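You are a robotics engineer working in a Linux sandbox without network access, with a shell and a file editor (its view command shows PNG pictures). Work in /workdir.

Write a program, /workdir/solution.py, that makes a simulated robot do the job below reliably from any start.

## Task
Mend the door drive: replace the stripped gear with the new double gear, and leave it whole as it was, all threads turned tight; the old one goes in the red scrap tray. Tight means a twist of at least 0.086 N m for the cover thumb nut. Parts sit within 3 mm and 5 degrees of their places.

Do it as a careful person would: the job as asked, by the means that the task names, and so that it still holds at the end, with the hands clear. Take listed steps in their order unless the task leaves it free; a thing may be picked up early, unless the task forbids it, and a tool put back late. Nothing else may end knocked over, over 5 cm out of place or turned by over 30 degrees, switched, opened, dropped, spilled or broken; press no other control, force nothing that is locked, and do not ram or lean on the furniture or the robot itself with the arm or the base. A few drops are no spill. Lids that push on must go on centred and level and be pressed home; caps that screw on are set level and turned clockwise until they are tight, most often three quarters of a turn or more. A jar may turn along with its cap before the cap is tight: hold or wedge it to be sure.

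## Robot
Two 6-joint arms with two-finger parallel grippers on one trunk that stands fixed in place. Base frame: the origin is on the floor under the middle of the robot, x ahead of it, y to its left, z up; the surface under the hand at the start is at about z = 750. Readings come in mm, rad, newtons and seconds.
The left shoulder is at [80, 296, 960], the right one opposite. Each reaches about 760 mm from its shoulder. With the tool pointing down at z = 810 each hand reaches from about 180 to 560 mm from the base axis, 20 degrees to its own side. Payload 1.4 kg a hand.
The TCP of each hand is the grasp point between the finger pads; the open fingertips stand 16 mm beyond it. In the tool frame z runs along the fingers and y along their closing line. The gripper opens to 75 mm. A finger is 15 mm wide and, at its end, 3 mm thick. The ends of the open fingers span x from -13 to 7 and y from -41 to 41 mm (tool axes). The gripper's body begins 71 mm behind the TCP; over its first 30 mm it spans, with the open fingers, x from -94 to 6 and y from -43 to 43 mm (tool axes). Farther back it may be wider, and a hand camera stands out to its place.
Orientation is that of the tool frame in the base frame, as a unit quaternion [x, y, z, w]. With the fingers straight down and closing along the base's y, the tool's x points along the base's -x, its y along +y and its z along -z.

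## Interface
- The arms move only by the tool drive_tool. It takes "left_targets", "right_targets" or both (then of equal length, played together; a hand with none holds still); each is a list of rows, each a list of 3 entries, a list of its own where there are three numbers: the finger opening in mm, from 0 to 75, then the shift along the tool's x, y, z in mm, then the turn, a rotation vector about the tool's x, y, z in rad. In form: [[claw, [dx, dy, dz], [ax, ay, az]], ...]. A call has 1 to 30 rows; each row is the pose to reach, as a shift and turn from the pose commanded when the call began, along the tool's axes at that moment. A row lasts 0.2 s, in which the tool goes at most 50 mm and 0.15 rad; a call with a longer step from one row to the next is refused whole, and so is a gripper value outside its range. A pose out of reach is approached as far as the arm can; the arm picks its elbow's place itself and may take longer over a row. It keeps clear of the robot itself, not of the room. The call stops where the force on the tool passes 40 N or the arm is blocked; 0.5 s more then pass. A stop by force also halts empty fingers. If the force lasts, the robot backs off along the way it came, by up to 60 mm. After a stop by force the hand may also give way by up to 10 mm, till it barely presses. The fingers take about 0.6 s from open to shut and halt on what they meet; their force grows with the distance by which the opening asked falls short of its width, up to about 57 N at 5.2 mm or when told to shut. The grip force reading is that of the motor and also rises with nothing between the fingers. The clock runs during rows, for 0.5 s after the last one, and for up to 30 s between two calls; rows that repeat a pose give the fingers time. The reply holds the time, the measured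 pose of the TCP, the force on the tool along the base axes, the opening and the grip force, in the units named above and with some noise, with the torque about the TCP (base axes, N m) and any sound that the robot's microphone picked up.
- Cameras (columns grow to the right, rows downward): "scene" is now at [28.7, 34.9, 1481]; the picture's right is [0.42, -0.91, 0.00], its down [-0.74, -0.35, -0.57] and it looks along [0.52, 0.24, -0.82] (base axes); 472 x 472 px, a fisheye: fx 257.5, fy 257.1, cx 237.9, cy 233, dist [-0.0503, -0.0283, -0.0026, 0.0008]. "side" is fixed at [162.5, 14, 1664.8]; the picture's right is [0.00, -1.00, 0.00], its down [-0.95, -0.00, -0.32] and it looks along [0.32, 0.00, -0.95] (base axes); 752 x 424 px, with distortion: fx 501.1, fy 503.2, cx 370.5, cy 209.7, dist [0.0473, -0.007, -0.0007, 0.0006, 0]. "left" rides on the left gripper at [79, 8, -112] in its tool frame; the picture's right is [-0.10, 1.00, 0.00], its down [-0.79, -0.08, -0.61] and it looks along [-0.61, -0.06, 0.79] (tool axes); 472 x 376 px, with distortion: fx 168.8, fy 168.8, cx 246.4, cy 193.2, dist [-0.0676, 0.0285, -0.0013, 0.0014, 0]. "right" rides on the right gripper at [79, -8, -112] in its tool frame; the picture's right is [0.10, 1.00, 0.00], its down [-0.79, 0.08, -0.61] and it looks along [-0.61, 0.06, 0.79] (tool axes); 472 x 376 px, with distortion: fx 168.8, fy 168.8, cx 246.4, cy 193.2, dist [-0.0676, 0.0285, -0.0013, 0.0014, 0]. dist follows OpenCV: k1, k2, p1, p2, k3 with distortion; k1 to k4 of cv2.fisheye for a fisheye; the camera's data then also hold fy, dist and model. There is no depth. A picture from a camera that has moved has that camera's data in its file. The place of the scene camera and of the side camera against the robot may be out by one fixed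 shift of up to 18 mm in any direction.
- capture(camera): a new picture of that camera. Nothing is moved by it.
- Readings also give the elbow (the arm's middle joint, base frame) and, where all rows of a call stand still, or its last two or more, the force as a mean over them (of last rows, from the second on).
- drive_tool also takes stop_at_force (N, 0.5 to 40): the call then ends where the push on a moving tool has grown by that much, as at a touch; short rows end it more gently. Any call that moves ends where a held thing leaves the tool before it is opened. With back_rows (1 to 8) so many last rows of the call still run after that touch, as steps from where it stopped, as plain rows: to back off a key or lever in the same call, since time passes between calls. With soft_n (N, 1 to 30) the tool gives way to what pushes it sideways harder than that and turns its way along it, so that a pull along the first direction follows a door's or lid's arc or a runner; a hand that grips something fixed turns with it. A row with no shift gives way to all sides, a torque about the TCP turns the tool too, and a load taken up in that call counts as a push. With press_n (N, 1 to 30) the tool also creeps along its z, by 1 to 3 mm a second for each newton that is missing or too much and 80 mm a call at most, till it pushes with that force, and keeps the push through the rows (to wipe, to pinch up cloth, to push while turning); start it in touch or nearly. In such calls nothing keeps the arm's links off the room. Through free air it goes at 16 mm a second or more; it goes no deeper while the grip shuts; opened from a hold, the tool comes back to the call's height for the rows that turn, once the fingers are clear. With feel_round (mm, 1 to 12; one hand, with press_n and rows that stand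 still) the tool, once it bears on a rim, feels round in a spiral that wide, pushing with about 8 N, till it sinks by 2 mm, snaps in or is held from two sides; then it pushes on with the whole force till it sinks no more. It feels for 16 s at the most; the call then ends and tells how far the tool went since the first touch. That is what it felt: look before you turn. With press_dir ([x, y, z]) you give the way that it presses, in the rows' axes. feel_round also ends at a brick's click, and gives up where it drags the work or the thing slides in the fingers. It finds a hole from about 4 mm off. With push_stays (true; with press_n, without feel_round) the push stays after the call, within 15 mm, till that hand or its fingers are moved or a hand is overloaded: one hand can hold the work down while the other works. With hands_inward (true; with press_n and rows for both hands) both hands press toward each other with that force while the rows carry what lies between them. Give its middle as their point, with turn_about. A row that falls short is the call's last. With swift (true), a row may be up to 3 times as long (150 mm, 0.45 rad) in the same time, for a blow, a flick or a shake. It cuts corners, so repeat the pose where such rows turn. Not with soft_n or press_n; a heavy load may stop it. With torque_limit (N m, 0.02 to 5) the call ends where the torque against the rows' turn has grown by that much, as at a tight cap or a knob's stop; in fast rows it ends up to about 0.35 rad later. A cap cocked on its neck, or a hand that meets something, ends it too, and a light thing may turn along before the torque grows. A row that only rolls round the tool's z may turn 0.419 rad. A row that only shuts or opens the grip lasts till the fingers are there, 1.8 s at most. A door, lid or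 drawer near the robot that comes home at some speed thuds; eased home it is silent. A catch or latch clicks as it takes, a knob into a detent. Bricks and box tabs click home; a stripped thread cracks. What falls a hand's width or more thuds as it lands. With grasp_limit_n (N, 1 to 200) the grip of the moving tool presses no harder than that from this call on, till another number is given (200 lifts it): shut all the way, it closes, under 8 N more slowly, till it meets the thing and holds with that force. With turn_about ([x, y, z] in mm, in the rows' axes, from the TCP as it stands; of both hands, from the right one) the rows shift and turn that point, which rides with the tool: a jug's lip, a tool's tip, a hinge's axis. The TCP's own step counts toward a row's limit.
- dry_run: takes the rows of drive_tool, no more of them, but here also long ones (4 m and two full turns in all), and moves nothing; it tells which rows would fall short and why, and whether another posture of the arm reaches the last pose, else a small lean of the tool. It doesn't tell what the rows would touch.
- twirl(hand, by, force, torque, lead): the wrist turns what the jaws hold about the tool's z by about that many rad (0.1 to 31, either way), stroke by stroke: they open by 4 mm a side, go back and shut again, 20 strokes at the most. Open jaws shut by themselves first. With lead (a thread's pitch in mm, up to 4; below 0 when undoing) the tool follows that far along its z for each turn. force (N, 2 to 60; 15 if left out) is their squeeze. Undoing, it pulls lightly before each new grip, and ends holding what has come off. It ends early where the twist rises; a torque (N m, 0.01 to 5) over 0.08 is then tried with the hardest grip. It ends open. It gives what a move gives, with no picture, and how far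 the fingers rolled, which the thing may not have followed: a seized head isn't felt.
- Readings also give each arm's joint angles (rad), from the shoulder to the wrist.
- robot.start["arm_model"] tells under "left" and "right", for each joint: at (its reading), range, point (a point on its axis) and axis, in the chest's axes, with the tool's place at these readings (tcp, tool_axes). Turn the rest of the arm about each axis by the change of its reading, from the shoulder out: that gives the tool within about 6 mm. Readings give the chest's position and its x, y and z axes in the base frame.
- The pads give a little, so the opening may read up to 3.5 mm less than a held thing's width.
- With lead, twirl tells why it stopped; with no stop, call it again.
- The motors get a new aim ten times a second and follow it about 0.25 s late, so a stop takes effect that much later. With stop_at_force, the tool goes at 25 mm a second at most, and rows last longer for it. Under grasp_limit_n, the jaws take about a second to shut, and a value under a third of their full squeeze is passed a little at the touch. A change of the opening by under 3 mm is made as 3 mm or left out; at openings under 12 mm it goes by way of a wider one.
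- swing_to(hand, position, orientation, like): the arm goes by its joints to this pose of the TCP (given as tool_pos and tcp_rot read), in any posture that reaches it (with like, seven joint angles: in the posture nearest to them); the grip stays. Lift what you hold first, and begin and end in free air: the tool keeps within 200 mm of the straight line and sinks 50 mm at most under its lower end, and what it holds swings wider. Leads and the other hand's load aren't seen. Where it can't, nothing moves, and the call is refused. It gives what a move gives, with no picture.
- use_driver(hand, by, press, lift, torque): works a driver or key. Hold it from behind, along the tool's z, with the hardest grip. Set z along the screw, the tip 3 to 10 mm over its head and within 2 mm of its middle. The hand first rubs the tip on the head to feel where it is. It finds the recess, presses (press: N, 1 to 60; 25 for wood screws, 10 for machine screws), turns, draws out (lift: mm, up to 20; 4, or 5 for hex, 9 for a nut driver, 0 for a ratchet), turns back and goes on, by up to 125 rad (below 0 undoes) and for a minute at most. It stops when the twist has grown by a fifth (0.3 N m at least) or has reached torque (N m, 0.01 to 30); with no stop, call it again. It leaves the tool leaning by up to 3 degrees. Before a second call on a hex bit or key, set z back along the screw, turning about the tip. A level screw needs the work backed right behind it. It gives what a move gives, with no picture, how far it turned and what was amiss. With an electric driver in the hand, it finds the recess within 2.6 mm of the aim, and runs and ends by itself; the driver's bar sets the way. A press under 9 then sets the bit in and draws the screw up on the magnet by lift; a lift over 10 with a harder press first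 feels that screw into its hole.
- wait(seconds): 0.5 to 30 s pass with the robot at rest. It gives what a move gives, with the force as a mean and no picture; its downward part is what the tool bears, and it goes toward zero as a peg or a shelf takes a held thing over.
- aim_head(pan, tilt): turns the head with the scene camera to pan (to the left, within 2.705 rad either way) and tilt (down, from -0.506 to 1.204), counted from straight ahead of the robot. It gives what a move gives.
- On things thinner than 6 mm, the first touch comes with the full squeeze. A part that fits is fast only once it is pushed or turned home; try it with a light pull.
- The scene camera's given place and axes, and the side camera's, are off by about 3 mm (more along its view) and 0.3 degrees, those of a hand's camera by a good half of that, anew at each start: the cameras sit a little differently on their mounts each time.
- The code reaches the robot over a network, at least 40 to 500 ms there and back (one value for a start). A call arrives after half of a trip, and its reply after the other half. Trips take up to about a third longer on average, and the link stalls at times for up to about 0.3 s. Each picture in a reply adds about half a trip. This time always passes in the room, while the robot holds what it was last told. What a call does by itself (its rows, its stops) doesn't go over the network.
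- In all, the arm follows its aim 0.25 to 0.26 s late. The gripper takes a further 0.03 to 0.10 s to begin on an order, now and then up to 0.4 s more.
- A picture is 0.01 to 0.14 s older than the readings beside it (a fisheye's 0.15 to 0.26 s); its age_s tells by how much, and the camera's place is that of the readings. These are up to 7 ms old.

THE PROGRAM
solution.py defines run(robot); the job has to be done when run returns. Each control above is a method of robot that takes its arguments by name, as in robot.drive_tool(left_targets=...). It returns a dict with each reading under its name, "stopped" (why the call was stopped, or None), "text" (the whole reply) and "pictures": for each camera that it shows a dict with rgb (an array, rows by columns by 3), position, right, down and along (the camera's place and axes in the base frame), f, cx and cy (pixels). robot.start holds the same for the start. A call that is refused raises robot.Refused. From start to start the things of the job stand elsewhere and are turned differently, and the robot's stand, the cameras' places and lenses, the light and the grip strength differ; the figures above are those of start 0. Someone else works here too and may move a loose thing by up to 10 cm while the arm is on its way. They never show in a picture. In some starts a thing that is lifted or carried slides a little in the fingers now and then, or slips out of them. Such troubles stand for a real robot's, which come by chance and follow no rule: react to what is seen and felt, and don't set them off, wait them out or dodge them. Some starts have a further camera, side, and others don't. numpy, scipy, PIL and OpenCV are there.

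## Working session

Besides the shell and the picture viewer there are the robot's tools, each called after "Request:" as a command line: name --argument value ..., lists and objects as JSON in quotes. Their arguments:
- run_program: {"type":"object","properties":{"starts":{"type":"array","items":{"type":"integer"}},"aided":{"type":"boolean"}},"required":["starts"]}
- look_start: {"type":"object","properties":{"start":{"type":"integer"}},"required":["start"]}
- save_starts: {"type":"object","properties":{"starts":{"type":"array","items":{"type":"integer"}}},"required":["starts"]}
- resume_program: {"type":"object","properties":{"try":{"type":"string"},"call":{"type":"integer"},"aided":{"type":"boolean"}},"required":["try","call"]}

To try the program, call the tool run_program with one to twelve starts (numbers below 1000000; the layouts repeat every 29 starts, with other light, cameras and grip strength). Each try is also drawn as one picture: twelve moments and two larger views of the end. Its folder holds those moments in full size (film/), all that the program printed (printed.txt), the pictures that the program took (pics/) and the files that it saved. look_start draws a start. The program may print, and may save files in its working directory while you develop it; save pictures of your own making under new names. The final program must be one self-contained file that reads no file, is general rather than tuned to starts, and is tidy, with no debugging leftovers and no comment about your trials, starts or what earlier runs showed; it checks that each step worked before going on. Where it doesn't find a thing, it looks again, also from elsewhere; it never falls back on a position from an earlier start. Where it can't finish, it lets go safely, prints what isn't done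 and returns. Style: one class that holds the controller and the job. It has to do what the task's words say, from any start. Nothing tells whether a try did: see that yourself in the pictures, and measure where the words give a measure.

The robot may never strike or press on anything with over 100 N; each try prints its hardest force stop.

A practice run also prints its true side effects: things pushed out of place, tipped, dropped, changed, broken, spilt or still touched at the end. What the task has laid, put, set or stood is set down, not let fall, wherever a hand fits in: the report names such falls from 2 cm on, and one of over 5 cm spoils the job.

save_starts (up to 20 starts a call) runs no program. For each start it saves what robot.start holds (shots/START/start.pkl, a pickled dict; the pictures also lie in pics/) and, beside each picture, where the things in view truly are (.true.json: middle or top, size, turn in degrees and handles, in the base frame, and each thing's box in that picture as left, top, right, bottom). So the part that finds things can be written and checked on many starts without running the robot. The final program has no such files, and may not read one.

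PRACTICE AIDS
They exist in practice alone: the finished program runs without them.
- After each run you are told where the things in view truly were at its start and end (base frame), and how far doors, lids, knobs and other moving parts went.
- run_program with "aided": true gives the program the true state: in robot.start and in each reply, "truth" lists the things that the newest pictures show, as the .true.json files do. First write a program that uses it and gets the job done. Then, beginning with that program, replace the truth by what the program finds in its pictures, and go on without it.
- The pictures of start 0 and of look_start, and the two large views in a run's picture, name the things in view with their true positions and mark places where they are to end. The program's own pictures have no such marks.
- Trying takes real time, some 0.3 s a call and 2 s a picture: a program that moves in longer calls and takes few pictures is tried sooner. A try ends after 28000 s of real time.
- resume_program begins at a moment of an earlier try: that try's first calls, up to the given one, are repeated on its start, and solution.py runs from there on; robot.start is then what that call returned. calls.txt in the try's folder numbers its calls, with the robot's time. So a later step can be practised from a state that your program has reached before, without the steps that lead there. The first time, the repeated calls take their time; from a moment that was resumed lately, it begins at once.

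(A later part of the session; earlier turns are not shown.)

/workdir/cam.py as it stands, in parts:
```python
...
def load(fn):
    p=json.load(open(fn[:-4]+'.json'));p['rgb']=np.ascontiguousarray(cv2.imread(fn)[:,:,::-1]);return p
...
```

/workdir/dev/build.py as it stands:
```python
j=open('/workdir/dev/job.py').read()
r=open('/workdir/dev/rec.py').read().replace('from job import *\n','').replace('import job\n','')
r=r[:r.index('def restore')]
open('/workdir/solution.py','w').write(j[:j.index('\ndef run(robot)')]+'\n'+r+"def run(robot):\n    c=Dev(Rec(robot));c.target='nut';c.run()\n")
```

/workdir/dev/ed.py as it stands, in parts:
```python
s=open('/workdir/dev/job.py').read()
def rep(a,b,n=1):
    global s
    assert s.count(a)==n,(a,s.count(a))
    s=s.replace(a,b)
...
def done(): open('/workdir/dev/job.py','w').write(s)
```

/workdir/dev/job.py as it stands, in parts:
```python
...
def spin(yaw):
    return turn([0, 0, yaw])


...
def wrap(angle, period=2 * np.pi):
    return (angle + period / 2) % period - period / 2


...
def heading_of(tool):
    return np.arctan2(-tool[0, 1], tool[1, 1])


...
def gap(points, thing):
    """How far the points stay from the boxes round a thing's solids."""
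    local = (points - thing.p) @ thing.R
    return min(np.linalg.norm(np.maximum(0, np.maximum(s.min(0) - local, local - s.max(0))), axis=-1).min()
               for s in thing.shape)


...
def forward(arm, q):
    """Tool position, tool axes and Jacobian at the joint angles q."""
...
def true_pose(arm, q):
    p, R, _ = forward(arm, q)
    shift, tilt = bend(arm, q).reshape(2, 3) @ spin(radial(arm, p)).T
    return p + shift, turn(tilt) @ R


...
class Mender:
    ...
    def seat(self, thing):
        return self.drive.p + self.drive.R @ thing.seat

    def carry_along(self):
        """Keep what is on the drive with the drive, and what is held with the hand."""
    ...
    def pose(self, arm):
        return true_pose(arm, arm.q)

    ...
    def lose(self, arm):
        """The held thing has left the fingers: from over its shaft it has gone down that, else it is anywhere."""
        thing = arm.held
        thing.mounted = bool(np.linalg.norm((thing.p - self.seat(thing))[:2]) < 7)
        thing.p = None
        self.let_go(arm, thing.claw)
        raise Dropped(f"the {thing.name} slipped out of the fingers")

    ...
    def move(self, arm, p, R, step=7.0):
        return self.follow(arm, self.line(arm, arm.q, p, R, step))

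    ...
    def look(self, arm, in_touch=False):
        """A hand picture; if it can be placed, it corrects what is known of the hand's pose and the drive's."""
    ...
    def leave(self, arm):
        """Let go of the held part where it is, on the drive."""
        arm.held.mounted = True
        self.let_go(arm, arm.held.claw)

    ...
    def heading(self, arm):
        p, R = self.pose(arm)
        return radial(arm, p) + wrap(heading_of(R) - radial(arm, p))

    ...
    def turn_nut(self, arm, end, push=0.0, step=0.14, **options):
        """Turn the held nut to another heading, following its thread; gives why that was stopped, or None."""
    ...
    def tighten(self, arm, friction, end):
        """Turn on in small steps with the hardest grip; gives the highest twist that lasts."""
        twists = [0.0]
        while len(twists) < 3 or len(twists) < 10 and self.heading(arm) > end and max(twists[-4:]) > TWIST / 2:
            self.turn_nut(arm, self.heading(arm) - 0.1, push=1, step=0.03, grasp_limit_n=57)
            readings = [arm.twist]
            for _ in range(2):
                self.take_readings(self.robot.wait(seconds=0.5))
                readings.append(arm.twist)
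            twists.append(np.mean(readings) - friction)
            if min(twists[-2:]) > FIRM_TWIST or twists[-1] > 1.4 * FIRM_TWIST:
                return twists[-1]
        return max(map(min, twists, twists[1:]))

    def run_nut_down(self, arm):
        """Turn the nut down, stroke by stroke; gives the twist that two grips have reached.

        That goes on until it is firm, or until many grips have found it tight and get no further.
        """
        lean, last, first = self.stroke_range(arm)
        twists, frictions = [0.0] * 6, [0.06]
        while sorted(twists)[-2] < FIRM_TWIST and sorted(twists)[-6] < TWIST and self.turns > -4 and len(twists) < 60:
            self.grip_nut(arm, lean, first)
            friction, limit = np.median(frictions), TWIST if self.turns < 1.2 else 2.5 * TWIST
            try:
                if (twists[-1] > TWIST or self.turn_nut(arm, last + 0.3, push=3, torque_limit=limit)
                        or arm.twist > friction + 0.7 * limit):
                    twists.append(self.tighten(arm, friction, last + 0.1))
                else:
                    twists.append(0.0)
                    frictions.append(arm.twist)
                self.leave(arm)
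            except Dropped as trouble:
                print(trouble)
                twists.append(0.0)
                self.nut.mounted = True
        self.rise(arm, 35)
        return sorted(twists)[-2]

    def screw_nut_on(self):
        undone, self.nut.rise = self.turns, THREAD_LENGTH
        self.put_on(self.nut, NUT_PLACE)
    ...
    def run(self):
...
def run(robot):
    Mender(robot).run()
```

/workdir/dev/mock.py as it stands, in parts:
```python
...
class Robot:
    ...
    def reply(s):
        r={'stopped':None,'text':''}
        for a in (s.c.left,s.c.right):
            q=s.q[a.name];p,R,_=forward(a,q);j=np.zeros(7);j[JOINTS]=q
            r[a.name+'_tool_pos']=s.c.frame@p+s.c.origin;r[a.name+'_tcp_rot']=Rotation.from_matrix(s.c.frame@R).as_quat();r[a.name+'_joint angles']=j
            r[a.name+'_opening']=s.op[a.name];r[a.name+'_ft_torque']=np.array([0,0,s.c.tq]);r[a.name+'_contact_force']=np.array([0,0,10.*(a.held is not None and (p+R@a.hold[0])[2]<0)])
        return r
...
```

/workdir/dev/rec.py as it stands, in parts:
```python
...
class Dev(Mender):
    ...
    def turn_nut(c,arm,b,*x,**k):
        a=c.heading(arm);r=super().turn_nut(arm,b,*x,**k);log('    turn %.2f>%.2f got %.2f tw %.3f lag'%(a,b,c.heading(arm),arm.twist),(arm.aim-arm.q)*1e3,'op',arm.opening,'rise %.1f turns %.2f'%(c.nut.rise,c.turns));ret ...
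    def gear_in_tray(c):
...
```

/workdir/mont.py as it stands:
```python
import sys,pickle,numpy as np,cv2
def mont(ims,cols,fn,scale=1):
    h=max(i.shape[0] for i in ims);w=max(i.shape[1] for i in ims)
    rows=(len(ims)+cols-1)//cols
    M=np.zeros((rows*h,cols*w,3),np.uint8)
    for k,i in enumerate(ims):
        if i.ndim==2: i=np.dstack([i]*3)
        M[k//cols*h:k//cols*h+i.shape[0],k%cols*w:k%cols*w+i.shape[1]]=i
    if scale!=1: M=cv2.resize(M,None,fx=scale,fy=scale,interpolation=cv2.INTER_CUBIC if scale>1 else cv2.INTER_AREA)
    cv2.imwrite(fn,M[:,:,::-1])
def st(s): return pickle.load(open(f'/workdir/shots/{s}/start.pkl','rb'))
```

View /workdir/v/a.png

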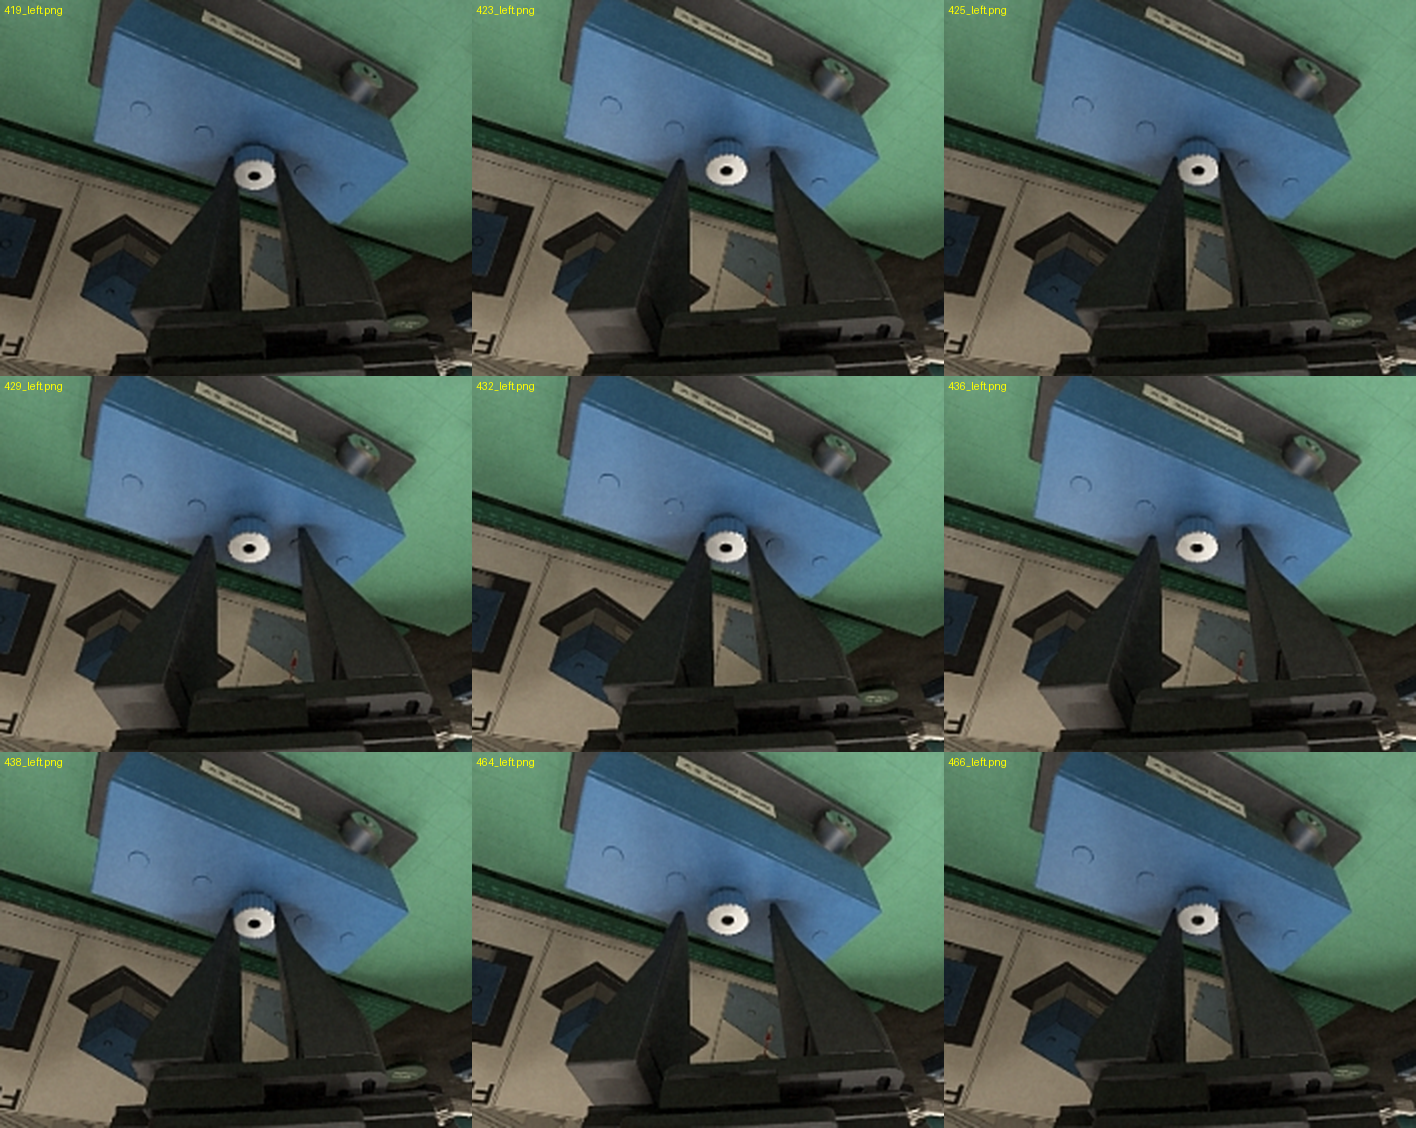

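```bash
cd /workdir/dev; cat > t51.py <<'E'
import sys,glob,pickle,numpy as np
from job import *
np.set_printoptions(precision=1,suppress=True,linewidth=200)
for r in sorted(sum([glob.glob(f'/workdir/runs/{x}_start*') for x in sys.argv[1:]],[])):
    try:
        st=pickle.load(open(sorted(glob.glob(r+'/state_*.pkl'))[-1],'rb'));mv=pickle.load(open(r+'/moves.pkl','rb'))
    except Exception as e: print(r,e);continue
    arm=st['left'];out=[];cur=None
    for m in mv:
        n,name,f1,f2,q0,a0,aims,q,F,T,ff,op=m
        if f1=='squeeze' and name=='left':
            p,R,_=forward(arm,q);pt=p+R@arm.grasp;cur=[];out.append(cur);R0=R;h0=heading_of(R)
        elif f2=='turn_nut' and cur is not None:
            p,R,_=forward(arm,q);d=p+R@arm.grasp-pt;H=spin(heading_of(R))
            cur.append((np.degrees(wrap(h0-heading_of(R))),*(d@H),op))
    for c in out:
        if len(c)>2: print(r[14:],' '.join('%.0f:(%.1f,%.1f,%.1f)'%x[:4] for x in c[:1]+c[-3:]),'n',len(c),'op %.1f'%c[-1][4])
E
python t51.py 022 023 024 025 | cut -c1-170 | head -60
```

```text
022_start103 161:(0.3,-6.1,0.1) 170:(0.0,-5.8,0.5) 176:(1.1,-6.5,0.3) -179:(1.1,-6.8,-0.2) n 5 op 16.2
022_start103 5:(2.1,-0.4,0.1) 14:(2.6,-1.1,0.8) 18:(0.5,-0.8,0.5) 23:(0.3,-1.3,0.8) n 5 op 16.2
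022_start103 39:(2.4,-2.3,0.7) 44:(0.3,-3.3,0.8) 47:(2.3,-2.9,1.2) 51:(0.4,-3.9,1.2) n 4 op 16.2
022_start103 4:(0.6,-1.3,0.8) 9:(0.8,-1.4,0.7) 13:(1.2,-1.3,0.7) 16:(0.4,-1.3,0.7) n 4 op 16.2
022_start104 157:(-0.8,-2.5,0.2) 157:(-0.8,-2.5,0.2) 161:(-2.3,-1.8,-0.1) 166:(-2.1,-2.0,-0.2) n 3 op 16.4
022_start104 4:(-0.0,-0.4,0.0) 4:(-0.0,-0.4,0.0) 9:(-1.2,-0.4,0.0) 14:(-0.5,-0.6,0.0) n 3 op 16.8
022_start50 170:(-3.1,-2.2,0.6) 170:(-3.1,-2.2,0.6) 174:(-4.3,-2.3,-0.8) 178:(-3.4,-2.7,-0.9) n 3 op 16.8
022_start53 73:(3.2,-1.1,0.7) 83:(3.9,-1.1,1.0) 88:(4.6,-0.5,1.1) 93:(5.0,0.4,1.0) n 5 op 16.2
022_start53 59:(2.4,-2.0,0.5) 69:(3.9,-0.9,0.4) 74:(3.5,-1.6,0.4) 79:(4.0,-0.9,0.3) n 5 op 16.7
022_start53 5:(-1.2,-0.1,-0.0) 14:(-0.6,-1.0,0.5) 19:(2.1,-1.3,0.5) 24:(-0.3,-1.6,0.8) n 5 op 16.2
022_start53 1:(-0.7,1.0,0.1) 1:(-0.7,1.0,0.1) 5:(1.2,-0.4,0.3) 9:(-0.8,-0.4,0.4) n 3 op 16.6
023_start105 -178:(-1.2,3.8,-1.1) -178:(-1.2,3.8,-1.1) -174:(-2.4,3.8,-1.2) -170:(-2.6,3.6,-1.1) n 3 op 16.5
023_start106 169:(1.0,-3.2,-0.5) 177:(-0.1,-2.3,-1.0) -179:(-0.7,-1.8,-1.1) -175:(1.6,-2.7,-1.2) n 5 op 16.3
023_start107 87:(-3.5,-7.1,0.4) 97:(-3.4,-7.2,-0.0) 103:(-3.1,-7.7,-0.0) 108:(-2.8,-8.0,-0.0) n 5 op 16.3
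023_start107 60:(-3.9,-4.3,0.4) 71:(-4.6,-5.3,0.2) 75:(-4.2,-5.2,0.3) 80:(-3.9,-4.9,0.2) n 5 op 16.3
023_start107 -165:(7.9,-10.0,-0.1) -165:(7.9,-10.0,-0.1) -161:(9.3,-9.5,-0.7) -157:(8.3,-9.6,-0.6) n 3 op 16.1
023_start109 148:(0.2,-5.7,0.7) 157:(0.2,-5.3,-0.2) 161:(1.1,-5.8,-0.2) 167:(0.4,-5.3,-0.7) n 5 op 16.2
023_start109 4:(1.6,-0.3,-0.3) 12:(1.3,-1.0,0.2) 17:(0.8,-0.9,0.3) 21:(1.6,-0.7,0.2) n 5 op 16.3
023_start109 2:(0.9,0.7,-0.3) 2:(0.9,0.7,-0.3) 6:(0.4,-0.3,0.5) 9:(0.6,-0.3,0.4) n 3 op 16.5
023_start113 17:(2.5,0.0,-0.0) 17:(2.5,0.0,-0.0) 21:(0.7,-0.7,0.5) 25:(2.6,0.2,0.2) n 3 op 16.4
023_start115 173:(-1.9,-4.9,-0.3) 173:(-1.9,-4.9,-0.3) 176:(-3.8,-4.4,-0.6) -179:(-3.4,-4.6,-0.5) n 3 op 16.2
023_start88 54:(-1.0,-1.2,0.4) 64:(-0.7,-0.9,0.4) 69:(-0.6,-0.8,0.6) 74:(-0.9,-1.1,0.6) n 5 op 16.3
023_start88 53:(-0.1,-0.9,0.1) 62:(-0.4,-0.9,0.3) 67:(-0.9,-1.4,0.4) 72:(-0.5,-0.9,-0.0) n 5 op 16.3
023_start88 98:(-1.4,-2.4,0.2) 108:(-1.4,-2.0,0.3) 112:(-1.6,-2.0,0.4) 117:(-2.0,-1.7,-0.3) n 5 op 16.3
023_start88 60:(-1.1,-1.2,0.4) 70:(-1.7,-1.3,0.2) 76:(-1.3,-0.7,0.4) 81:(-1.1,-0.4,0.4) n 5 op 16.8
023_start88 20:(0.6,-0.3,0.2) 29:(0.4,-0.2,0.5) 34:(-0.9,-0.4,0.5) 39:(0.1,0.2,-0.0) n 5 op 16.8
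023_start88 5:(0.2,-0.3,0.1) 14:(-0.1,-1.0,0.2) 18:(-0.0,-1.1,0.1) 22:(0.7,-1.0,0.3) n 5 op 16.1
023_start88 3:(-0.2,0.0,0.1) 11:(-0.7,-0.6,0.3) 15:(0.7,-1.1,0.2) 20:(-0.5,-1.0,0.0) n 5 op 16.3
023_start88 2:(0.4,-0.3,-0.1) 2:(0.4,-0.3,-0.1) 6:(-0.3,-0.9,0.4) 10:(-0.3,-1.0,0.4) n 3 op 16.8
023_start89 94:(-1.1,-1.1,0.7) 105:(-1.3,-1.8,0.4) 110:(-1.7,-0.4,-0.0) 115:(-1.7,-0.6,-0.0) n 5 op 17.0
023_start89 39:(-0.4,0.0,0.5) 48:(-0.1,0.5,1.0) 53:(-1.2,-0.1,1.1) 58:(-1.6,-0.5,1.0) n 5 op 17.0
023_start89 5:(0.4,0.1,0.0) 5:(0.4,0.1,0.0) 9:(0.0,-0.6,0.3) 13:(1.8,-1.3,0.4) n 3 op 16.0
023_start89 4:(0.4,-0.4,0.6) 8:(2.2,-0.6,0.6) 13:(1.8,-0.5,0.6) 17:(2.5,-0.2,0.5) n 4 op 16.0
023_start89 42:(2.0,-0.2,0.7) 51:(1.2,-0.5,1.2) 55:(3.1,0.9,1.3) 60:(1.1,-0.3,1.1) n 5 op 16.0
023_start89 6:(-0.3,0.3,-0.4) 14:(0.7,-0.2,0.1) 18:(-1.4,-0.2,0.2) 23:(0.3,0.2,0.2) n 5 op 17.0
023_start90 87:(-1.7,-2.2,0.8) 98:(-1.2,-1.5,1.2) 103:(-1.3,-1.7,0.9) 108:(-1.4,-2.8,0.2) n 5 op 16.8
023_start90 75:(-0.7,-1.7,0.6) 83:(-0.6,-1.5,0.2) 87:(-1.4,-2.6,0.2) 91:(-1.2,-2.4,0.2) n 5 op 16.8
023_start90 5:(0.2,-1.5,1.3) 5:(0.2,-1.5,1.3) 8:(2.0,-1.6,0.8) 12:(0.9,-1.1,1.0) n 3 op 16.2
023_start95 -166:(5.1,3.6,-0.2) -166:(5.1,3.6,-0.2) -162:(2.8,3.7,-0.8) -158:(4.6,3.9,-0.5) n 3 op 16.1
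023_start96 166:(-3.3,0.8,0.3) 170:(-4.1,1.0,-0.2) 175:(-4.1,0.7,-0.2) 179:(-4.5,0.5,-0.2) n 4 op 16.2
023_start97 -174:(-2.0,1.6,0.9) -174:(-2.0,1.6,0.9) -170:(-3.4,1.3,-0.1) -165:(-2.8,1.1,-0.4) n 3 op 16.6
/workdir/runs/024_start96 list index out of range
/workdir/runs/025_start96 list index out of range
```

```bash
cd /workdir; python - <<'E'
import glob
from PIL import Image,ImageDraw
fs=sorted(glob.glob('/workdir/runs/028_start214/film/*.png'));print([f.split('/')[-1] for f in fs])
E
sed -n 372,410p runs/028_start214/calls.txt | awk '{printf "%s:%s:%s ",$1,$2,substr($4,1,1)}'; echo; for r in runs/02[78]_start*; do echo -n "${r#runs/} $(grep -c wait $r/calls.txt); "; done; cat dev/mk.sh; wc -l dev/mock.py
```

```text
['00_0s.png', '01_37s.png', '02_70s.png', '03_132s.png', '04_178s.png', '05_244s.png', '06_300s.png', '07_389s.png', '08_483s.png', '09_655s.png', '10_773s.png', '11_898s.png']
372:725.4:d 373:726.7:d 374:733.0:d 375:733.3:c 376:736.0:d 377:736.4:c 378:743.0:d 379:744.3:d 380:750.9:d 381:751.3:c 382:754.1:d 383:754.6:c 384:761.9:d 385:763.2:d 386:769.5:d 387:770.0:c 388:772.8:d 389:773.3:c 390:782.9:d 391:784.1:d 392:790.5:d 393:790.8:c 394:793.7:d 395:794.0:c 396:802.3:d 397:804.1:d 398:805.5:w 399:806.8:w 400:808.8:d 401:810.2:w 402:811.6:w 403:813.5:d 404:814.9:w 405:816.2:w 406:818.1:d 407:819.4:w 408:820.8:w 409:822.7:d 410:824.1:w 
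027_start200 26; 027_start201 16; 027_start202 36; 027_start203 26; 027_start204 30; 027_start205 92; 027_start206 18; 027_start207 30; 027_start208 26; 027_start209 60; 027_start210 16; 027_start211 14; 028_start212 24; 028_start213 34; 028_start214 30; 028_start215 84; 028_start216 30; 028_start217 16; 028_start218 54; 028_start219 24; 028_start220 24; 028_start221 124; 028_start222 16; 028_start223 40; export OMP_NUM_THREADS=1 OPENBLAS_NUM_THREADS=1; a=$1;b=$2;shift;shift
PITCH=$a python mock.py "$@" > /tmp/m1.txt 2>&1 &
PITCH=$b python mock.py "$@" > /tmp/m2.txt 2>&1; wait
for f in 1 2; do grep -v "^    room\|^Not done\|^$" /tmp/m$f.txt | sed -E 's/ calls [0-9]+ cpu [0-9]+//; s/np.float64//g; s/ h-?0.0//g; s/ new \[[^]]*\]//' | cut -c1-260; echo; done
89 dev/mock.py
```

```bash
cd /workdir/dev; cat mock.py; cat ed.py; python t40.py 022 023 2>&1 | cut -c1-330
```

```text
import sys,time,traceback;sys.path.insert(0,'/workdir/dev');sys.path.insert(0,'/workdir')
from job import *
from mont import st
from t_scene import truth
np.set_printoptions(precision=1,suppress=True,linewidth=200)
import os
PITCH=float(os.environ.get('PITCH',0))
class Robot:
    class Refused(Exception): pass
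    def __init__(s,n):
        s.start=st(n);s.t=0;s.calls=0;s.short=[];s.minroom={}
    def reply(s):
        r={'stopped':None,'text':''}
        for a in (s.c.left,s.c.right):
            q=s.q[a.name];p,R,_=forward(a,q);j=np.zeros(7);j[JOINTS]=q
            r[a.name+'_tool_pos']=s.c.frame@p+s.c.origin;r[a.name+'_tcp_rot']=Rotation.from_matrix(s.c.frame@R).as_quat();r[a.name+'_joint angles']=j
            r[a.name+'_opening']=s.op[a.name];r[a.name+'_ft_torque']=np.array([0,0,s.c.tq]);r[a.name+'_contact_force']=np.array([0,0,10.*(a.held is not None and (p+R@a.hold[0])[2]<0)])
        return r
    def drive_tool(s,**k):
        s.calls+=1
        for a in (s.c.left,s.c.right):
            rows=k.get(a.name+'_targets')
            if not rows: continue
            assert 1<=len(rows)<=30
            p0,R0,_=forward(a,s.aim[a.name]);ld,lr=np.zeros(3),np.eye(3)
            for claw,d,r in rows:
                assert 0<=claw<=75 and np.linalg.norm(d-ld)<50 and np.linalg.norm(turn_of(turn(r)@lr.T))<.15,(claw,d-ld,np.linalg.norm(turn_of(turn(r)@lr.T)))
                ld,lr=np.array(d),turn(r)
                s.aim[a.name],miss=inverse(a,p0+R0@d,R0@turn(r),s.aim[a.name],a.limits+[[-.04],[.04]]);s.q[a.name]=np.clip(s.q[a.name],s.aim[a.name]-.85*JOINT_FRICTION,s.aim[a.name]+.85*JOINT_FRICTION)
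                if miss>1: s.short.append((s.c.step,round(miss,1)))
                s.op[a.name]=claw if claw else s.c.width
                if s.c.board.p is not None:
                    p,R,_=forward(a,s.q[a.name]);pts=hand_points(s.op[a.name])@R.T+p
                    for t in s.c.known(a.held,s.c.target):
                        g=gap(pts,t) if t.name!='board' else pts[:,2].min()
                        key=(s.c.step[:18],t.name);s.minroom[key]=min(s.minroom.get(key,99),g)
                    key=(s.c.step[:18],'leaflet');s.minroom[key]=min(s.minroom.get(key,99),.8*(140+.7*pts[:,2]-pts[:,1]).min())
            s.t+=.2*len(rows)+.8
        return s.reply()
    def wait(s,seconds): s.t+=seconds+.6;return s.reply()
    def aim_head(s,**k): pass
class Mock(Mender):
    tq=0;width=0;step='';target=None
    def __init__(c,n):
        r=Robot(n);r.c=c;super().__init__(r);r.q={a.name:a.q for a in(c.left,c.right)};r.aim=dict(r.q);r.op={'left':75,'right':75}
        T=truth(n);b=T['drive board'];c.B=(np.array(b['centre'])+[0,0,4-758],spin(np.radians(b['yaw'])))
        c.true={'tray':np.array([205,62,0.]),'new gear':((np.array(T['double gear']['centre'])-b['centre'])@c.B[1])*[1,1,0]};c.notes=[]
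    def find_work(c):
        for arm in (c.right,c.left): c.follow(arm,c.line(arm,arm.q,*true_pose(arm,arm.park),40))
        c.move_frame(*c.B);c.board.p=np.zeros(3);c.drive.p=np.array([0,30,0.])
        for t in (c.things['works'],c.old_gear,c.output_gear,c.cover,c.nut): t.mounted=True
        for a in(c.left,c.right): a.bend_mean=np.array([-8*abs(PITCH)/.13,0,0,0,PITCH,0])
        c.carry_along();c.tray.p=c.true['tray'];c.new_gear.p=c.true['new gear']
    def look(c,arm,in_touch=False): c.robot.t+=.2;c.carry_along();return SimpleNamespace(placed=True)
    def head_view(c): return SimpleNamespace()
    def snap(c,arm): return SimpleNamespace()
    def take_stock(c): pass
    def gear_in_tray(c): return True
    def gauge_hold(c,*a): return np.zeros(3)
    def spot(c,view,thing,*a,**k): return True
    def check_hold(c,*a,**k): return True
    def squeeze(c,arm,f): c.width=c.target.width;super().squeeze(arm,f)
    def close_in(c,arm,thing,R):
        c.target=thing;c.notes.append('%s h%.1f l%.0f'%(thing.name[:3],heading_of(R),np.degrees(np.arccos(-R[2,2]))));return super().close_in(arm,thing,R)
    def set_down(c,arm,place,yaw,*a): c.notes.append('@%.0f,%.0f'%tuple(place[:2]));return super().set_down(arm,place,yaw,*a)
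    def turn_nut(c,arm,b,*x,**k):
        if c.step.startswith('screw') and c.turns<0: c.tq=.3
        return super().turn_nut(arm,b,*x,**k)
    def rise(c,arm,by):
        if by==10 and c.turns<6: by=0.01
        return super().rise(arm,by)
    def nut_is_free(c,arm): return c.turns>6 and c.step.startswith("take")
    def steps(c):
        def w(n,f):
            def g(): c.step=n;f()
            return g
        return [(n,w(n,f)) for n,f in super().steps()]
if __name__=='__main__':
    import io,contextlib
    for n in map(int,sys.argv[1:]):
        t0=time.time();c=Mock(n);o=io.StringIO()
        with contextlib.redirect_stdout(o):
            try: c.run()
            except Exception: print('Stopped',traceback.format_exc())
        r=c.robot;txt=o.getvalue()
        print(n,'t %.0f calls %d cpu %.0f'%(r.t,r.calls,time.time()-t0),'new',c.true['new gear'][:2],' '.join(c.notes))
        if 'Stopped' in txt: print('   ',txt[txt.index('Stopped'):][:1500])
        if r.short: print('    short',{k:max(m for a,m in r.short if a==k) for k,_ in r.short})
        print('    room',{k:round(float(v),1) for k,v in r.minroom.items() if v<6 and k[1] not in('board','works','drive') and not(k[0] in('take off the nut','screw the nut tigh','take off the cover','fit the cover') and k[1] in('cover','old gear','output gear','new gear') and c.things[k[1]].mounted)},flush=True)
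s=open('/workdir/dev/job.py').read()
def rep(a,b,n=1):
    global s
    assert s.count(a)==n,(a,s.count(a))
    s=s.replace(a,b)
def between(a,b,new):
    global s
    assert s.count(a)==1,(a,s.count(a))
    i=s.index(a);j=s.index(b,i)
    s=s[:i]+new+s[j:]
def done(): open('/workdir/dev/job.py','w').write(s)
022_start103 1996(h200/n200 lag16) 2172(h180/n176 lag22 T0.01) 2193(h22/n21 lag31 T0.02) 2220(h50/n27 lag42 T0.14) 2220(h15/n0 lag55 T0.22)
022_start104 1995(h200/n198 lag11) 2165(h166/n170 lag34 T0.13) 2178(h13/n13 lag33 T0.15)
022_start50 1996(h200/n199 lag8) 2175(h178/n179 lag35 T0.13) 2183(h7/n8 lag39 T0.20)
022_start53 1961(h78/n79 lag21 T-0.03) 2163(h199/n202 lag24) 2172(h23/n8 lag33 T0.04) 2183(h9/n11 lag42 T0.19) 2189(h6/n6 lag49 T0.22)
023_start105 1983(h201/n199 lag11) 2177(h190/n193 lag41 T0.16) 2182(h8/n4 lag44 T0.14)
023_start106 2000(h200/n199 lag10) 2185(h183/n185 lag43 T0.14) 2189(h6/n4 lag46 T0.19)
023_start107 1980(h80/n79 lag24 T-0.03) 2175(h203/n195 lag41 T0.11) 2182(h6/n6 lag48 T0.17)
023_start109 2002(h199/n199 lag14) 2168(h165/n166 lag38 T0.02) 2174(h20/n6 lag36 T0.02) 2184(h9/n9 lag43 T0.20) 2190(h7/n6 lag47 T0.21)
023_start113 1969(h177/n178 lag10) 2149(h177/n179 lag12) 2177(h25/n27 lag36 T0.15) 2183(h8/n5 lag38 T0.13)
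023_start115 1994(h200/n195 lag9) 2179(h180/n185 lag42 T0.14) 2183(h4/n4 lag40 T0.20)
023_start88 2054(h117/n115 lag29 T-0.03) 2133(h80/n78 lag23 T-0.06) 2171(h37/n37 lag31 T-0.05) 2174(h20/n2 lag41 T0.09) 2177(h19/n3 lag45 T-0.00) 2184(h9/n7 lag44 T0.16) 2188(h4/n4 lag46 T0.24)
023_start89 1994(h200/n202 lag15) 2106(h115/n112 lag22 T-0.05) 2163(h57/n57 lag39 T0.03) 2173(h12/n10 lag41 T0.14) 2177(h16/n4 lag46 T0.10) 2219(h59/n42 lag37 T-0.00) 2236(h22/n17 lag37 T0.06) 2237(h6/n0 lag56 T0.30) 2237(h6/n0 lag55 T0.25)
023_start90 1981(h200/n197 lag12) 2090(h107/n109 lag21 T-0.07) 2182(h89/n92 lag47 T0.17) 2185(h11/n2 lag50 T0.17)
023_start95 1980(h201/n201 lag17) 2176(h202/n196 lag37 T0.16) 2182(h6/n5 lag45 T0.14)
023_start96 1998(h200/n198 lag9) 2178(h178/n180 lag37 T0.13) 2186(h6/n8 lag43 T0.19)
023_start97 1997(h199/n200 lag17) 2191(h195/n194 lag35 T0.12) 2199(h7/n8 lag43 T0.15)
```

```bash
cd /workdir/dev; cat > /tmp/e.py <<'E'
from ed import *
rep('''        """The held thing has left the fingers: from over its shaft it has gone down that, else it is anywhere."""
        thing = arm.held
        thing.mounted = bool(np.linalg.norm((thing.p - self.seat(thing))[:2]) < 7)
''','''        """The held thing has left the fingers: on its shaft or right over it, it has gone down that, else it is anywhere."""
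        thing = arm.held
        away = np.linalg.norm((thing.p - self.seat(thing))[:2])
        thing.mounted = bool(away < (30 if thing.p[2] < thing.perch + 3 else 7))
''')
rep('''            self.turn_nut(arm, self.heading(arm) - 0.1, push=1, step=0.03, grasp_limit_n=57)
            readings''','''            try:
                self.turn_nut(arm, self.heading(arm) - 0.1, push=1, step=0.03, grasp_limit_n=57)
            except Dropped as trouble:
                print(trouble)
                break
            readings''')
rep("return max(map(min, twists, twists[1:]))","return max(map(min, twists, twists[1:]), default=0.0)")
rep('''                    frictions.append(arm.twist)
                self.leave(arm)
            except Dropped as trouble:
                print(trouble)
                twists.append(0.0)
                self.nut.mounted = True
''','''                    frictions.append(arm.twist)
            except Dropped as trouble:
                print(trouble)
                twists.append(0.0)
            if arm.held:
                self.leave(arm)
            else:
                self.nut.mounted = True
                self.carry_along()
                self.look(arm)
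''')
done()
E
PYTHONPATH=. python /tmp/e.py
cat > fuzz.py <<'E'
"""slips injected at random calls while something is held"""
import sys,io,contextlib,traceback,collections,time
from mock import *
import job
class FR(Robot):
    def drive_tool(s,**k):
        r=super().drive_tool(**k);c=s.c
        for a in(c.left,c.right):
            if a.held and k.get(a.name+'_targets') and a.claw==0:
                f=sys._getframe(1);names=[]
                while f: names.append(f.f_code.co_name);f=f.f_back
                key=(c.step,a.held.name,'/'.join(n for n in names[1:6] if n not in('follow','move','g','<lambda>','run','send','<module>','one','rise')))
                if s.seen[key]<s.times and s.rng.random()<s.rate:
                    s.seen[key]+=1;s.log.append(key);t=a.held;p,R,_=forward(a,s.q[a.name]);at=c.pose(a)[0]+c.pose(a)[1]@a.hold[0]
                    on=np.linalg.norm((t.p-c.seat(t))[:2])<8 and np.linalg.norm((at-c.seat(t))[:2])<8
                    if on and at[2]<t.perch: a.hold=(a.hold[0]+c.pose(a)[1].T@np.r_[s.rng.uniform(-10,10,2),0],a.hold[1])
                    c.on[t.name]=on;at=at*[1,1,0]
                    if gap(at,c.drive)<np.concatenate(t.shape)[:,1].max()+12: at=np.array([-150,-20,0.]) if t.radius else np.array([10,-75,0.])
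                    c.true[t.name]=at;s.op[a.name]=0.;r=s.reply()
        return r
class Fuzz(Mock):
    def __init__(c,n,seed,rate):
        super().__init__(n);r=c.robot;r.__class__=FR;r.rng=np.random.default_rng(seed);r.rate=rate;r.seen=collections.Counter();r.times=1;r.log=[];c.on={}
    def spot(c,view,thing,*a,**k):
        if thing.p is None:
            if c.on.get(thing.name): return False
            thing.p=c.true[thing.name].copy();thing.R=np.eye(3)
        return True
    def gear_in_tray(c): return c.old_gear.p is not None and np.linalg.norm((c.old_gear.p-c.tray.p)[:2])<30
    def nut_is_free(c,arm):
        p,R=c.pose(arm);c.move(arm,p,R);return super().nut_is_free(arm)
    def steps(c):
        def w(n,f):
            def g():
                try: f()
                except Trouble: raise
                except Exception: print('CRASH',traceback.format_exc()[-700:]);raise
            return g
        return [(n,w(n,f)) for n,f in super().steps()]
def one(n,seed,rate):
    c=Fuzz(n,seed,rate);o=io.StringIO()
    with contextlib.redirect_stdout(o): c.run()
    txt=o.getvalue();bad='Stopped' in txt
    print(n,seed,'slips',len(c.robot.log),'t %.0f'%c.robot.t,'OK' if not bad else 'FAIL after %s\n%s'%(c.robot.log[-4:],txt[txt.index('CRASH' if 'CRASH' in txt else 'Stopped'):][:900]),flush=True)
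    return c.robot.log
if __name__=='__main__':
    keys=set()
    for seed in range(int(sys.argv[1]),int(sys.argv[2])): keys|=set(one(seed%29,seed,[.03,.08,.15][seed%3]))
    print(len(keys),'kinds');print(sorted({k[2] for k in keys}))
E
export OMP_NUM_THREADS=1 OPENBLAS_NUM_THREADS=1
(timeout 550 python fuzz.py 0 12 > /tmp/f1.txt 2>&1 &  timeout 550 python fuzz.py 12 24 > /tmp/f2.txt 2>&1; wait); cut -c1-420 /tmp/f1.txt /tmp/f2.txt
```

```text
0 0 slips 3 t 275 FAIL after [('take off the nut', 'nut', 'nut_is_free/unscrew_nut'), ('take off the nut', 'nut', 'turn_nut/turn_nut/unscrew_nut'), ('take off the cover', 'cover', 'draw_off/pick/fetch')]
Stopped: the cover was not found.
Not done: take off the cover; take out the output gear; take out the stripped gear; fit the new gear; fit the output gear; fit the cover; screw the nut tight; put the stripped gear in the tray.

1 1 slips 7 t 771 OK
2 2 slips 11 t 829 FAIL after [('screw the nut tight', 'nut', 'draw_off/pick/fetch'), ('screw the nut tight', 'nut', 'turn_nut/turn_nut/run_nut_down/screw_nut_on'), ('screw the nut tight', 'nut', 'turn_nut/turn_nut/tighten/run_nut_down'), ('put the stripped gear in the tray', 'old gear', 'travel/lay_in_tray/scrap_old_gear')]
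Stopped: the left hand can't get at the old gear.
Not done: put the stripped gear in the tray.

3 3 slips 1 t 256 FAIL after [('take off the nut', 'nut', 'draw_off/unscrew_nut')]
Stopped: the nut was not found.
Not done: take off the nut; take off the cover; take out the output gear; take out the stripped gear; fit the new gear; fit the output gear; fit the cover; screw the nut tight; put the stripped gear in the tray.

4 4 slips 4 t 737 OK
5 5 slips 11 t 873 OK
6 6 slips 2 t 697 OK
7 7 slips 8 t 827 FAIL after [('fit the new gear', 'new gear', 'press_on/thread_on/put_on'), ('fit the output gear', 'output gear', 'press_on/thread_on/put_on'), ('screw the nut tight', 'nut', 'turn_nut/turn_nut/run_nut_down/screw_nut_on'), ('put the stripped gear in the tray', 'old gear', 'travel/lay_in_tray/scrap_old_gear')]
Stopped: the left hand can't get at the old gear.
Not done: put the stripped gear in the tray.

8 8 slips 3 t 363 FAIL after [('take off the nut', 'nut', 'turn_nut/turn_nut/unscrew_nut'), ('take off the cover', 'cover', 'set_down/set_down/lay_aside'), ('take out the stripped gear', 'old gear', 'travel/lay_aside/take_off')]
Stopped: the old gear was not found.
Not done: take out the stripped gear; fit the new gear; fit the output gear; fit the cover; screw the nut tight; put the stripped gear in the tray.

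9 9 slips 4 t 711 OK
10 10 slips 2 t 697 OK
11 11 slips 3 t 248 FAIL after [('take off the nut', 'nut', 'turn_nut/turn_nut/unscrew_nut'), ('take off the nut', 'nut', 'nut_is_free/unscrew_nut'), ('take off the nut', 'nut', 'draw_off/unscrew_nut')]
Stopped: the nut was not found.
Not done: take off the nut; take off the cover; take out the output gear; take out the stripped gear; fit the new gear; fit the output gear; fit the cover; screw the nut tight; put the stripped gear in the tray.

28 kinds
['draw_off/pick/fetch', 'draw_off/unscrew_nut', 'nut_is_free/unscrew_nut', 'press_on/thread_on/put_on', 'press_on/thread_on/put_on/screw_nut_on', 'set_down/set_down/lay_aside', 'thread_on/put_on', 'thread_on/put_on/screw_nut_on', 'travel/lay_aside/take_off', 'travel/lay_in_tray/scrap_old_gear', 'travel/thread_on/put_on', 'travel/thread_on/put_on/screw_nut_on', 'turn_nut/turn_nut/run_nut_down/screw_nut_on', 'turn_nut/
12 12 slips 2 t 705 OK
13 13 slips 3 t 335 FAIL after [('take off the nut', 'nut', 'turn_nut/turn_nut/unscrew_nut'), ('take off the nut', 'nut', 'nut_is_free/unscrew_nut'), ('take out the stripped gear', 'old gear', 'travel/lay_aside/take_off')]
Stopped: the old gear was not found.
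Not done: take out the stripped gear; fit the new gear; fit the output gear; fit the cover; screw the nut tight; put the stripped gear in the tray.

14 14 slips 7 t 553 FAIL after [('fit the output gear', 'output gear', 'press_on/thread_on/put_on'), ('fit the cover', 'cover', 'thread_on/put_on'), ('fit the cover', 'cover', 'work_home/put_on'), ('fit the cover', 'cover', 'draw_off/pick/fetch')]
Stopped: the cover was not found.
Not done: fit the cover; screw the nut tight; put the stripped gear in the tray.

15 15 slips 3 t 703 OK
16 16 slips 8 t 799 OK
17 17 slips 4 t 269 FAIL after [('take off the nut', 'nut', 'nut_is_free/unscrew_nut'), ('take off the nut', 'nut', 'turn_nut/turn_nut/unscrew_nut'), ('take off the nut', 'nut', 'draw_off/unscrew_nut'), ('take off the nut', 'nut', 'travel/lay_aside/unscrew_nut')]
Stopped: the nut was not found.
Not done: take off the nut; take off the cover; take out the output gear; take out the stripped gear; fit the new gear; fit the output gear; fit the cover; screw the nut tight; put the stripped gear in the tray.

18 18 slips 6 t 747 FAIL after [('fit the new gear', 'new gear', 'thread_on/put_on'), ('fit the output gear', 'output gear', 'thread_on/put_on'), ('screw the nut tight', 'nut', 'turn_nut/turn_nut/run_nut_down/screw_nut_on'), ('put the stripped gear in the tray', 'old gear', 'set_down/set_down/lay_in_tray')]
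Stopped: the left hand can't get at the old gear.
Not done: put the stripped gear in the tray.

19 19 slips 2 t 287 FAIL after [('take off the nut', 'nut', 'nut_is_free/unscrew_nut'), ('take off the cover', 'cover', 'draw_off/pick/fetch')]
Stopped: the cover was not found.
Not done: take off the cover; take out the output gear; take out the stripped gear; fit the new gear; fit the output gear; fit the cover; screw the nut tight; put the stripped gear in the tray.

20 20 slips 4 t 282 FAIL after [('take off the nut', 'nut', 'turn_nut/turn_nut/unscrew_nut'), ('take off the nut', 'nut', 'nut_is_free/unscrew_nut'), ('take off the nut', 'nut', 'set_down/set_down/lay_aside'), ('take off the cover', 'cover', 'draw_off/pick/fetch')]
Stopped: the cover was not found.
Not done: take off the cover; take out the output gear; take out the stripped gear; fit the new gear; fit the output gear; fit the cover; screw the nut tight; put the stripped gear in the tray.

21 21 slips 5 t 480 FAIL after [('fit the new gear', 'new gear', 'thread_on/put_on'), ('fit the output gear', 'output gear', 'thread_on/put_on'), ('fit the cover', 'cover', 'thread_on/put_on'), ('fit the cover', 'cover', 'draw_off/pick/fetch')]
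Stopped: the cover was not found.
Not done: fit the cover; screw the nut tight; put the stripped gear in the tray.

22 22 slips 4 t 734 OK
23 23 slips 13 t 930 FAIL after [('screw the nut tight', 'nut', 'turn_nut/turn_nut/run_nut_down/screw_nut_on'), ('screw the nut tight', 'nut', 'turn_nut/turn_nut/tighten/run_nut_down'), ('put the stripped gear in the tray', 'old gear', 'travel/lay_in_tray/scrap_old_gear'), ('put the stripped gear in the tray', 'old gear', 'set_down/set_down/lay_in_tray')]
Stopped: the left hand can't get at the old gear.
Not done: put the stripped gear in the tray.

24 kinds
['draw_off/pick/fetch', 'draw_off/unscrew_nut', 'nut_is_free/unscrew_nut', 'press_on/thread_on/put_on', 'set_down/set_down/lay_aside', 'set_down/set_down/lay_in_tray', 'thread_on/put_on', 'thread_on/put_on/screw_nut_on', 'travel/lay_aside/take_off', 'travel/lay_aside/unscrew_nut', 'travel/lay_in_tray/scrap_old_gear', 'travel/thread_on/put_on', 'turn_nut/turn_nut/run_nut_down/screw_nut_on', 'turn_nut/turn_nut/start_th
```

```bash
cd /workdir/dev; python - <<'E'
s=open('fuzz.py').read()
i=s.index("class FR(Robot):");j=s.index("class Fuzz")
s=s[:i]+'''class FR(Robot):
    def drive_tool(s,**k):
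        c=s.c
        for a in(c.left,c.right):
            rows=k.get(a.name+'_targets')
            if a.held and rows and a.claw==0:
                f=sys._getframe(1);names=[]
                while f: names.append(f.f_code.co_name);f=f.f_back
                key=(c.step[:12],a.held.name,'/'.join(n for n in names[1:6] if n not in('follow','move','g','<lambda>','run','send','<module>','one','rise')))
                if s.seen[key]<s.times and s.rng.random()<s.rate:
                    k[a.name+'_targets']=rows[:s.rng.integers(1,len(rows)+1)];super().drive_tool(**k)
                    s.seen[key]+=1;t=a.held;p,R=true_pose(a,s.q[a.name]);at=p+R@a.hold[0]
                    on=np.linalg.norm((at-c.seat(t))[:2])<7
                    if on and at[2]<t.perch and t is c.nut: a.hold=(a.hold[0]+R.T@np.r_[s.rng.uniform(-10,10,2),0],a.hold[1])
                    c.on[t.name]=on;at=at*[1,1,0]
                    if gap(at,c.drive)<np.concatenate(t.shape)[:,1].max()+12: at=np.array([-150,-20,0.]) if t.radius else np.array([10,-75,0.])
                    c.true[t.name]=at;s.op[a.name]=0.;s.aim[a.name]=s.q[a.name];s.log.append(key+(bool(on),tuple(at[:2].round().astype(int).tolist())))
                    return s.reply()|{'stopped':'left the tool'}
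        return super().drive_tool(**k)
'''+s[j:]
s=s.replace("return c.old_gear.p is not None and np.linalg.norm((c.old_gear.p-c.tray.p)[:2])<30","return np.linalg.norm(((c.true['old gear'] if c.old_gear.p is None else c.old_gear.p)-c.tray.p)[:2])<35")
s=s.replace("c.robot.log[-4:]","c.robot.log[-2:]").replace("[:900]),flush","[:900].split('Not done')[0].strip()),flush").replace("print(len(keys),'kinds');print(sorted({k[2] for k in keys}))","print(len({k[:3] for k in keys}),'kinds')")
open('fuzz.py','w').write(s)
E
export OMP_NUM_THREADS=1 OPENBLAS_NUM_THREADS=1
(timeout 570 python fuzz.py 0 20 > /tmp/f1.txt 2>&1 &  timeout 570 python fuzz.py 20 40 > /tmp/f2.txt 2>&1; wait); cat /tmp/f1.txt /tmp/f2.txt | grep -c OK;  cat /tmp/f1.txt /tmp/f2.txt | grep -v OK | cut -c1-300
```

```text
31
23 23 slips 10 t 876 FAIL after [('screw the nu', 'nut', 'turn_nut/turn_nut/run_nut_down/screw_nut_on', True, (-150, -20)), ('put the stri', 'old gear', 'travel/lay_in_tray/scrap_old_gear', False, (138, 52))]
Stopped: the left hand can't get at the old gear.
```

```bash
cd /workdir/dev; sed -i "s/'rise %.1f turns %.2f'%(c.nut.rise,c.turns))/'rise %.1f turns %.2f'%(c.nut.rise,c.turns),'off',c.nut.p-c.seat(c.nut),'F',c.robot.last['left_contact_force'],c.robot.last['left_finger_force'])/" rec.py; grep -c "'off'" rec.py; bash mk.sh 0 -0.06 5 16 | cut -c1-120; cp job.py snap/job_029.py; python build.py; cd ..; python -c "import ast;ast.parse(open('solution.py').read())"; wc -l solution.py
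```

```text
1
5 t 670 nut l12 @-131,23 cov l12 @8,-79 out l12 @-181,-27 old l12 @-119,-65 new l12 out l12 cov l12 nut l12 old h1.7 l19
16 t 687 nut l12 @-141,23 cov l12 @8,-79 out l12 @-141,83 old l12 @131,-65 new h0.8 l26 @-219,75 new h0.2 l12 out l12 co

5 t 714 nut l12 @-131,23 cov l12 @8,-79 out l12 @-181,-27 old l12 @-119,-65 new l12 out l12 cov l12 nut l12 old h1.7 l19
16 t 797 nut l12 @-141,23 cov l12 @8,-79 out l12 @-141,83 old l12 @131,-65 new h0.6 l33 @-219,75 new h0.2 l12 out h0.2 l

1556 solution.py
```

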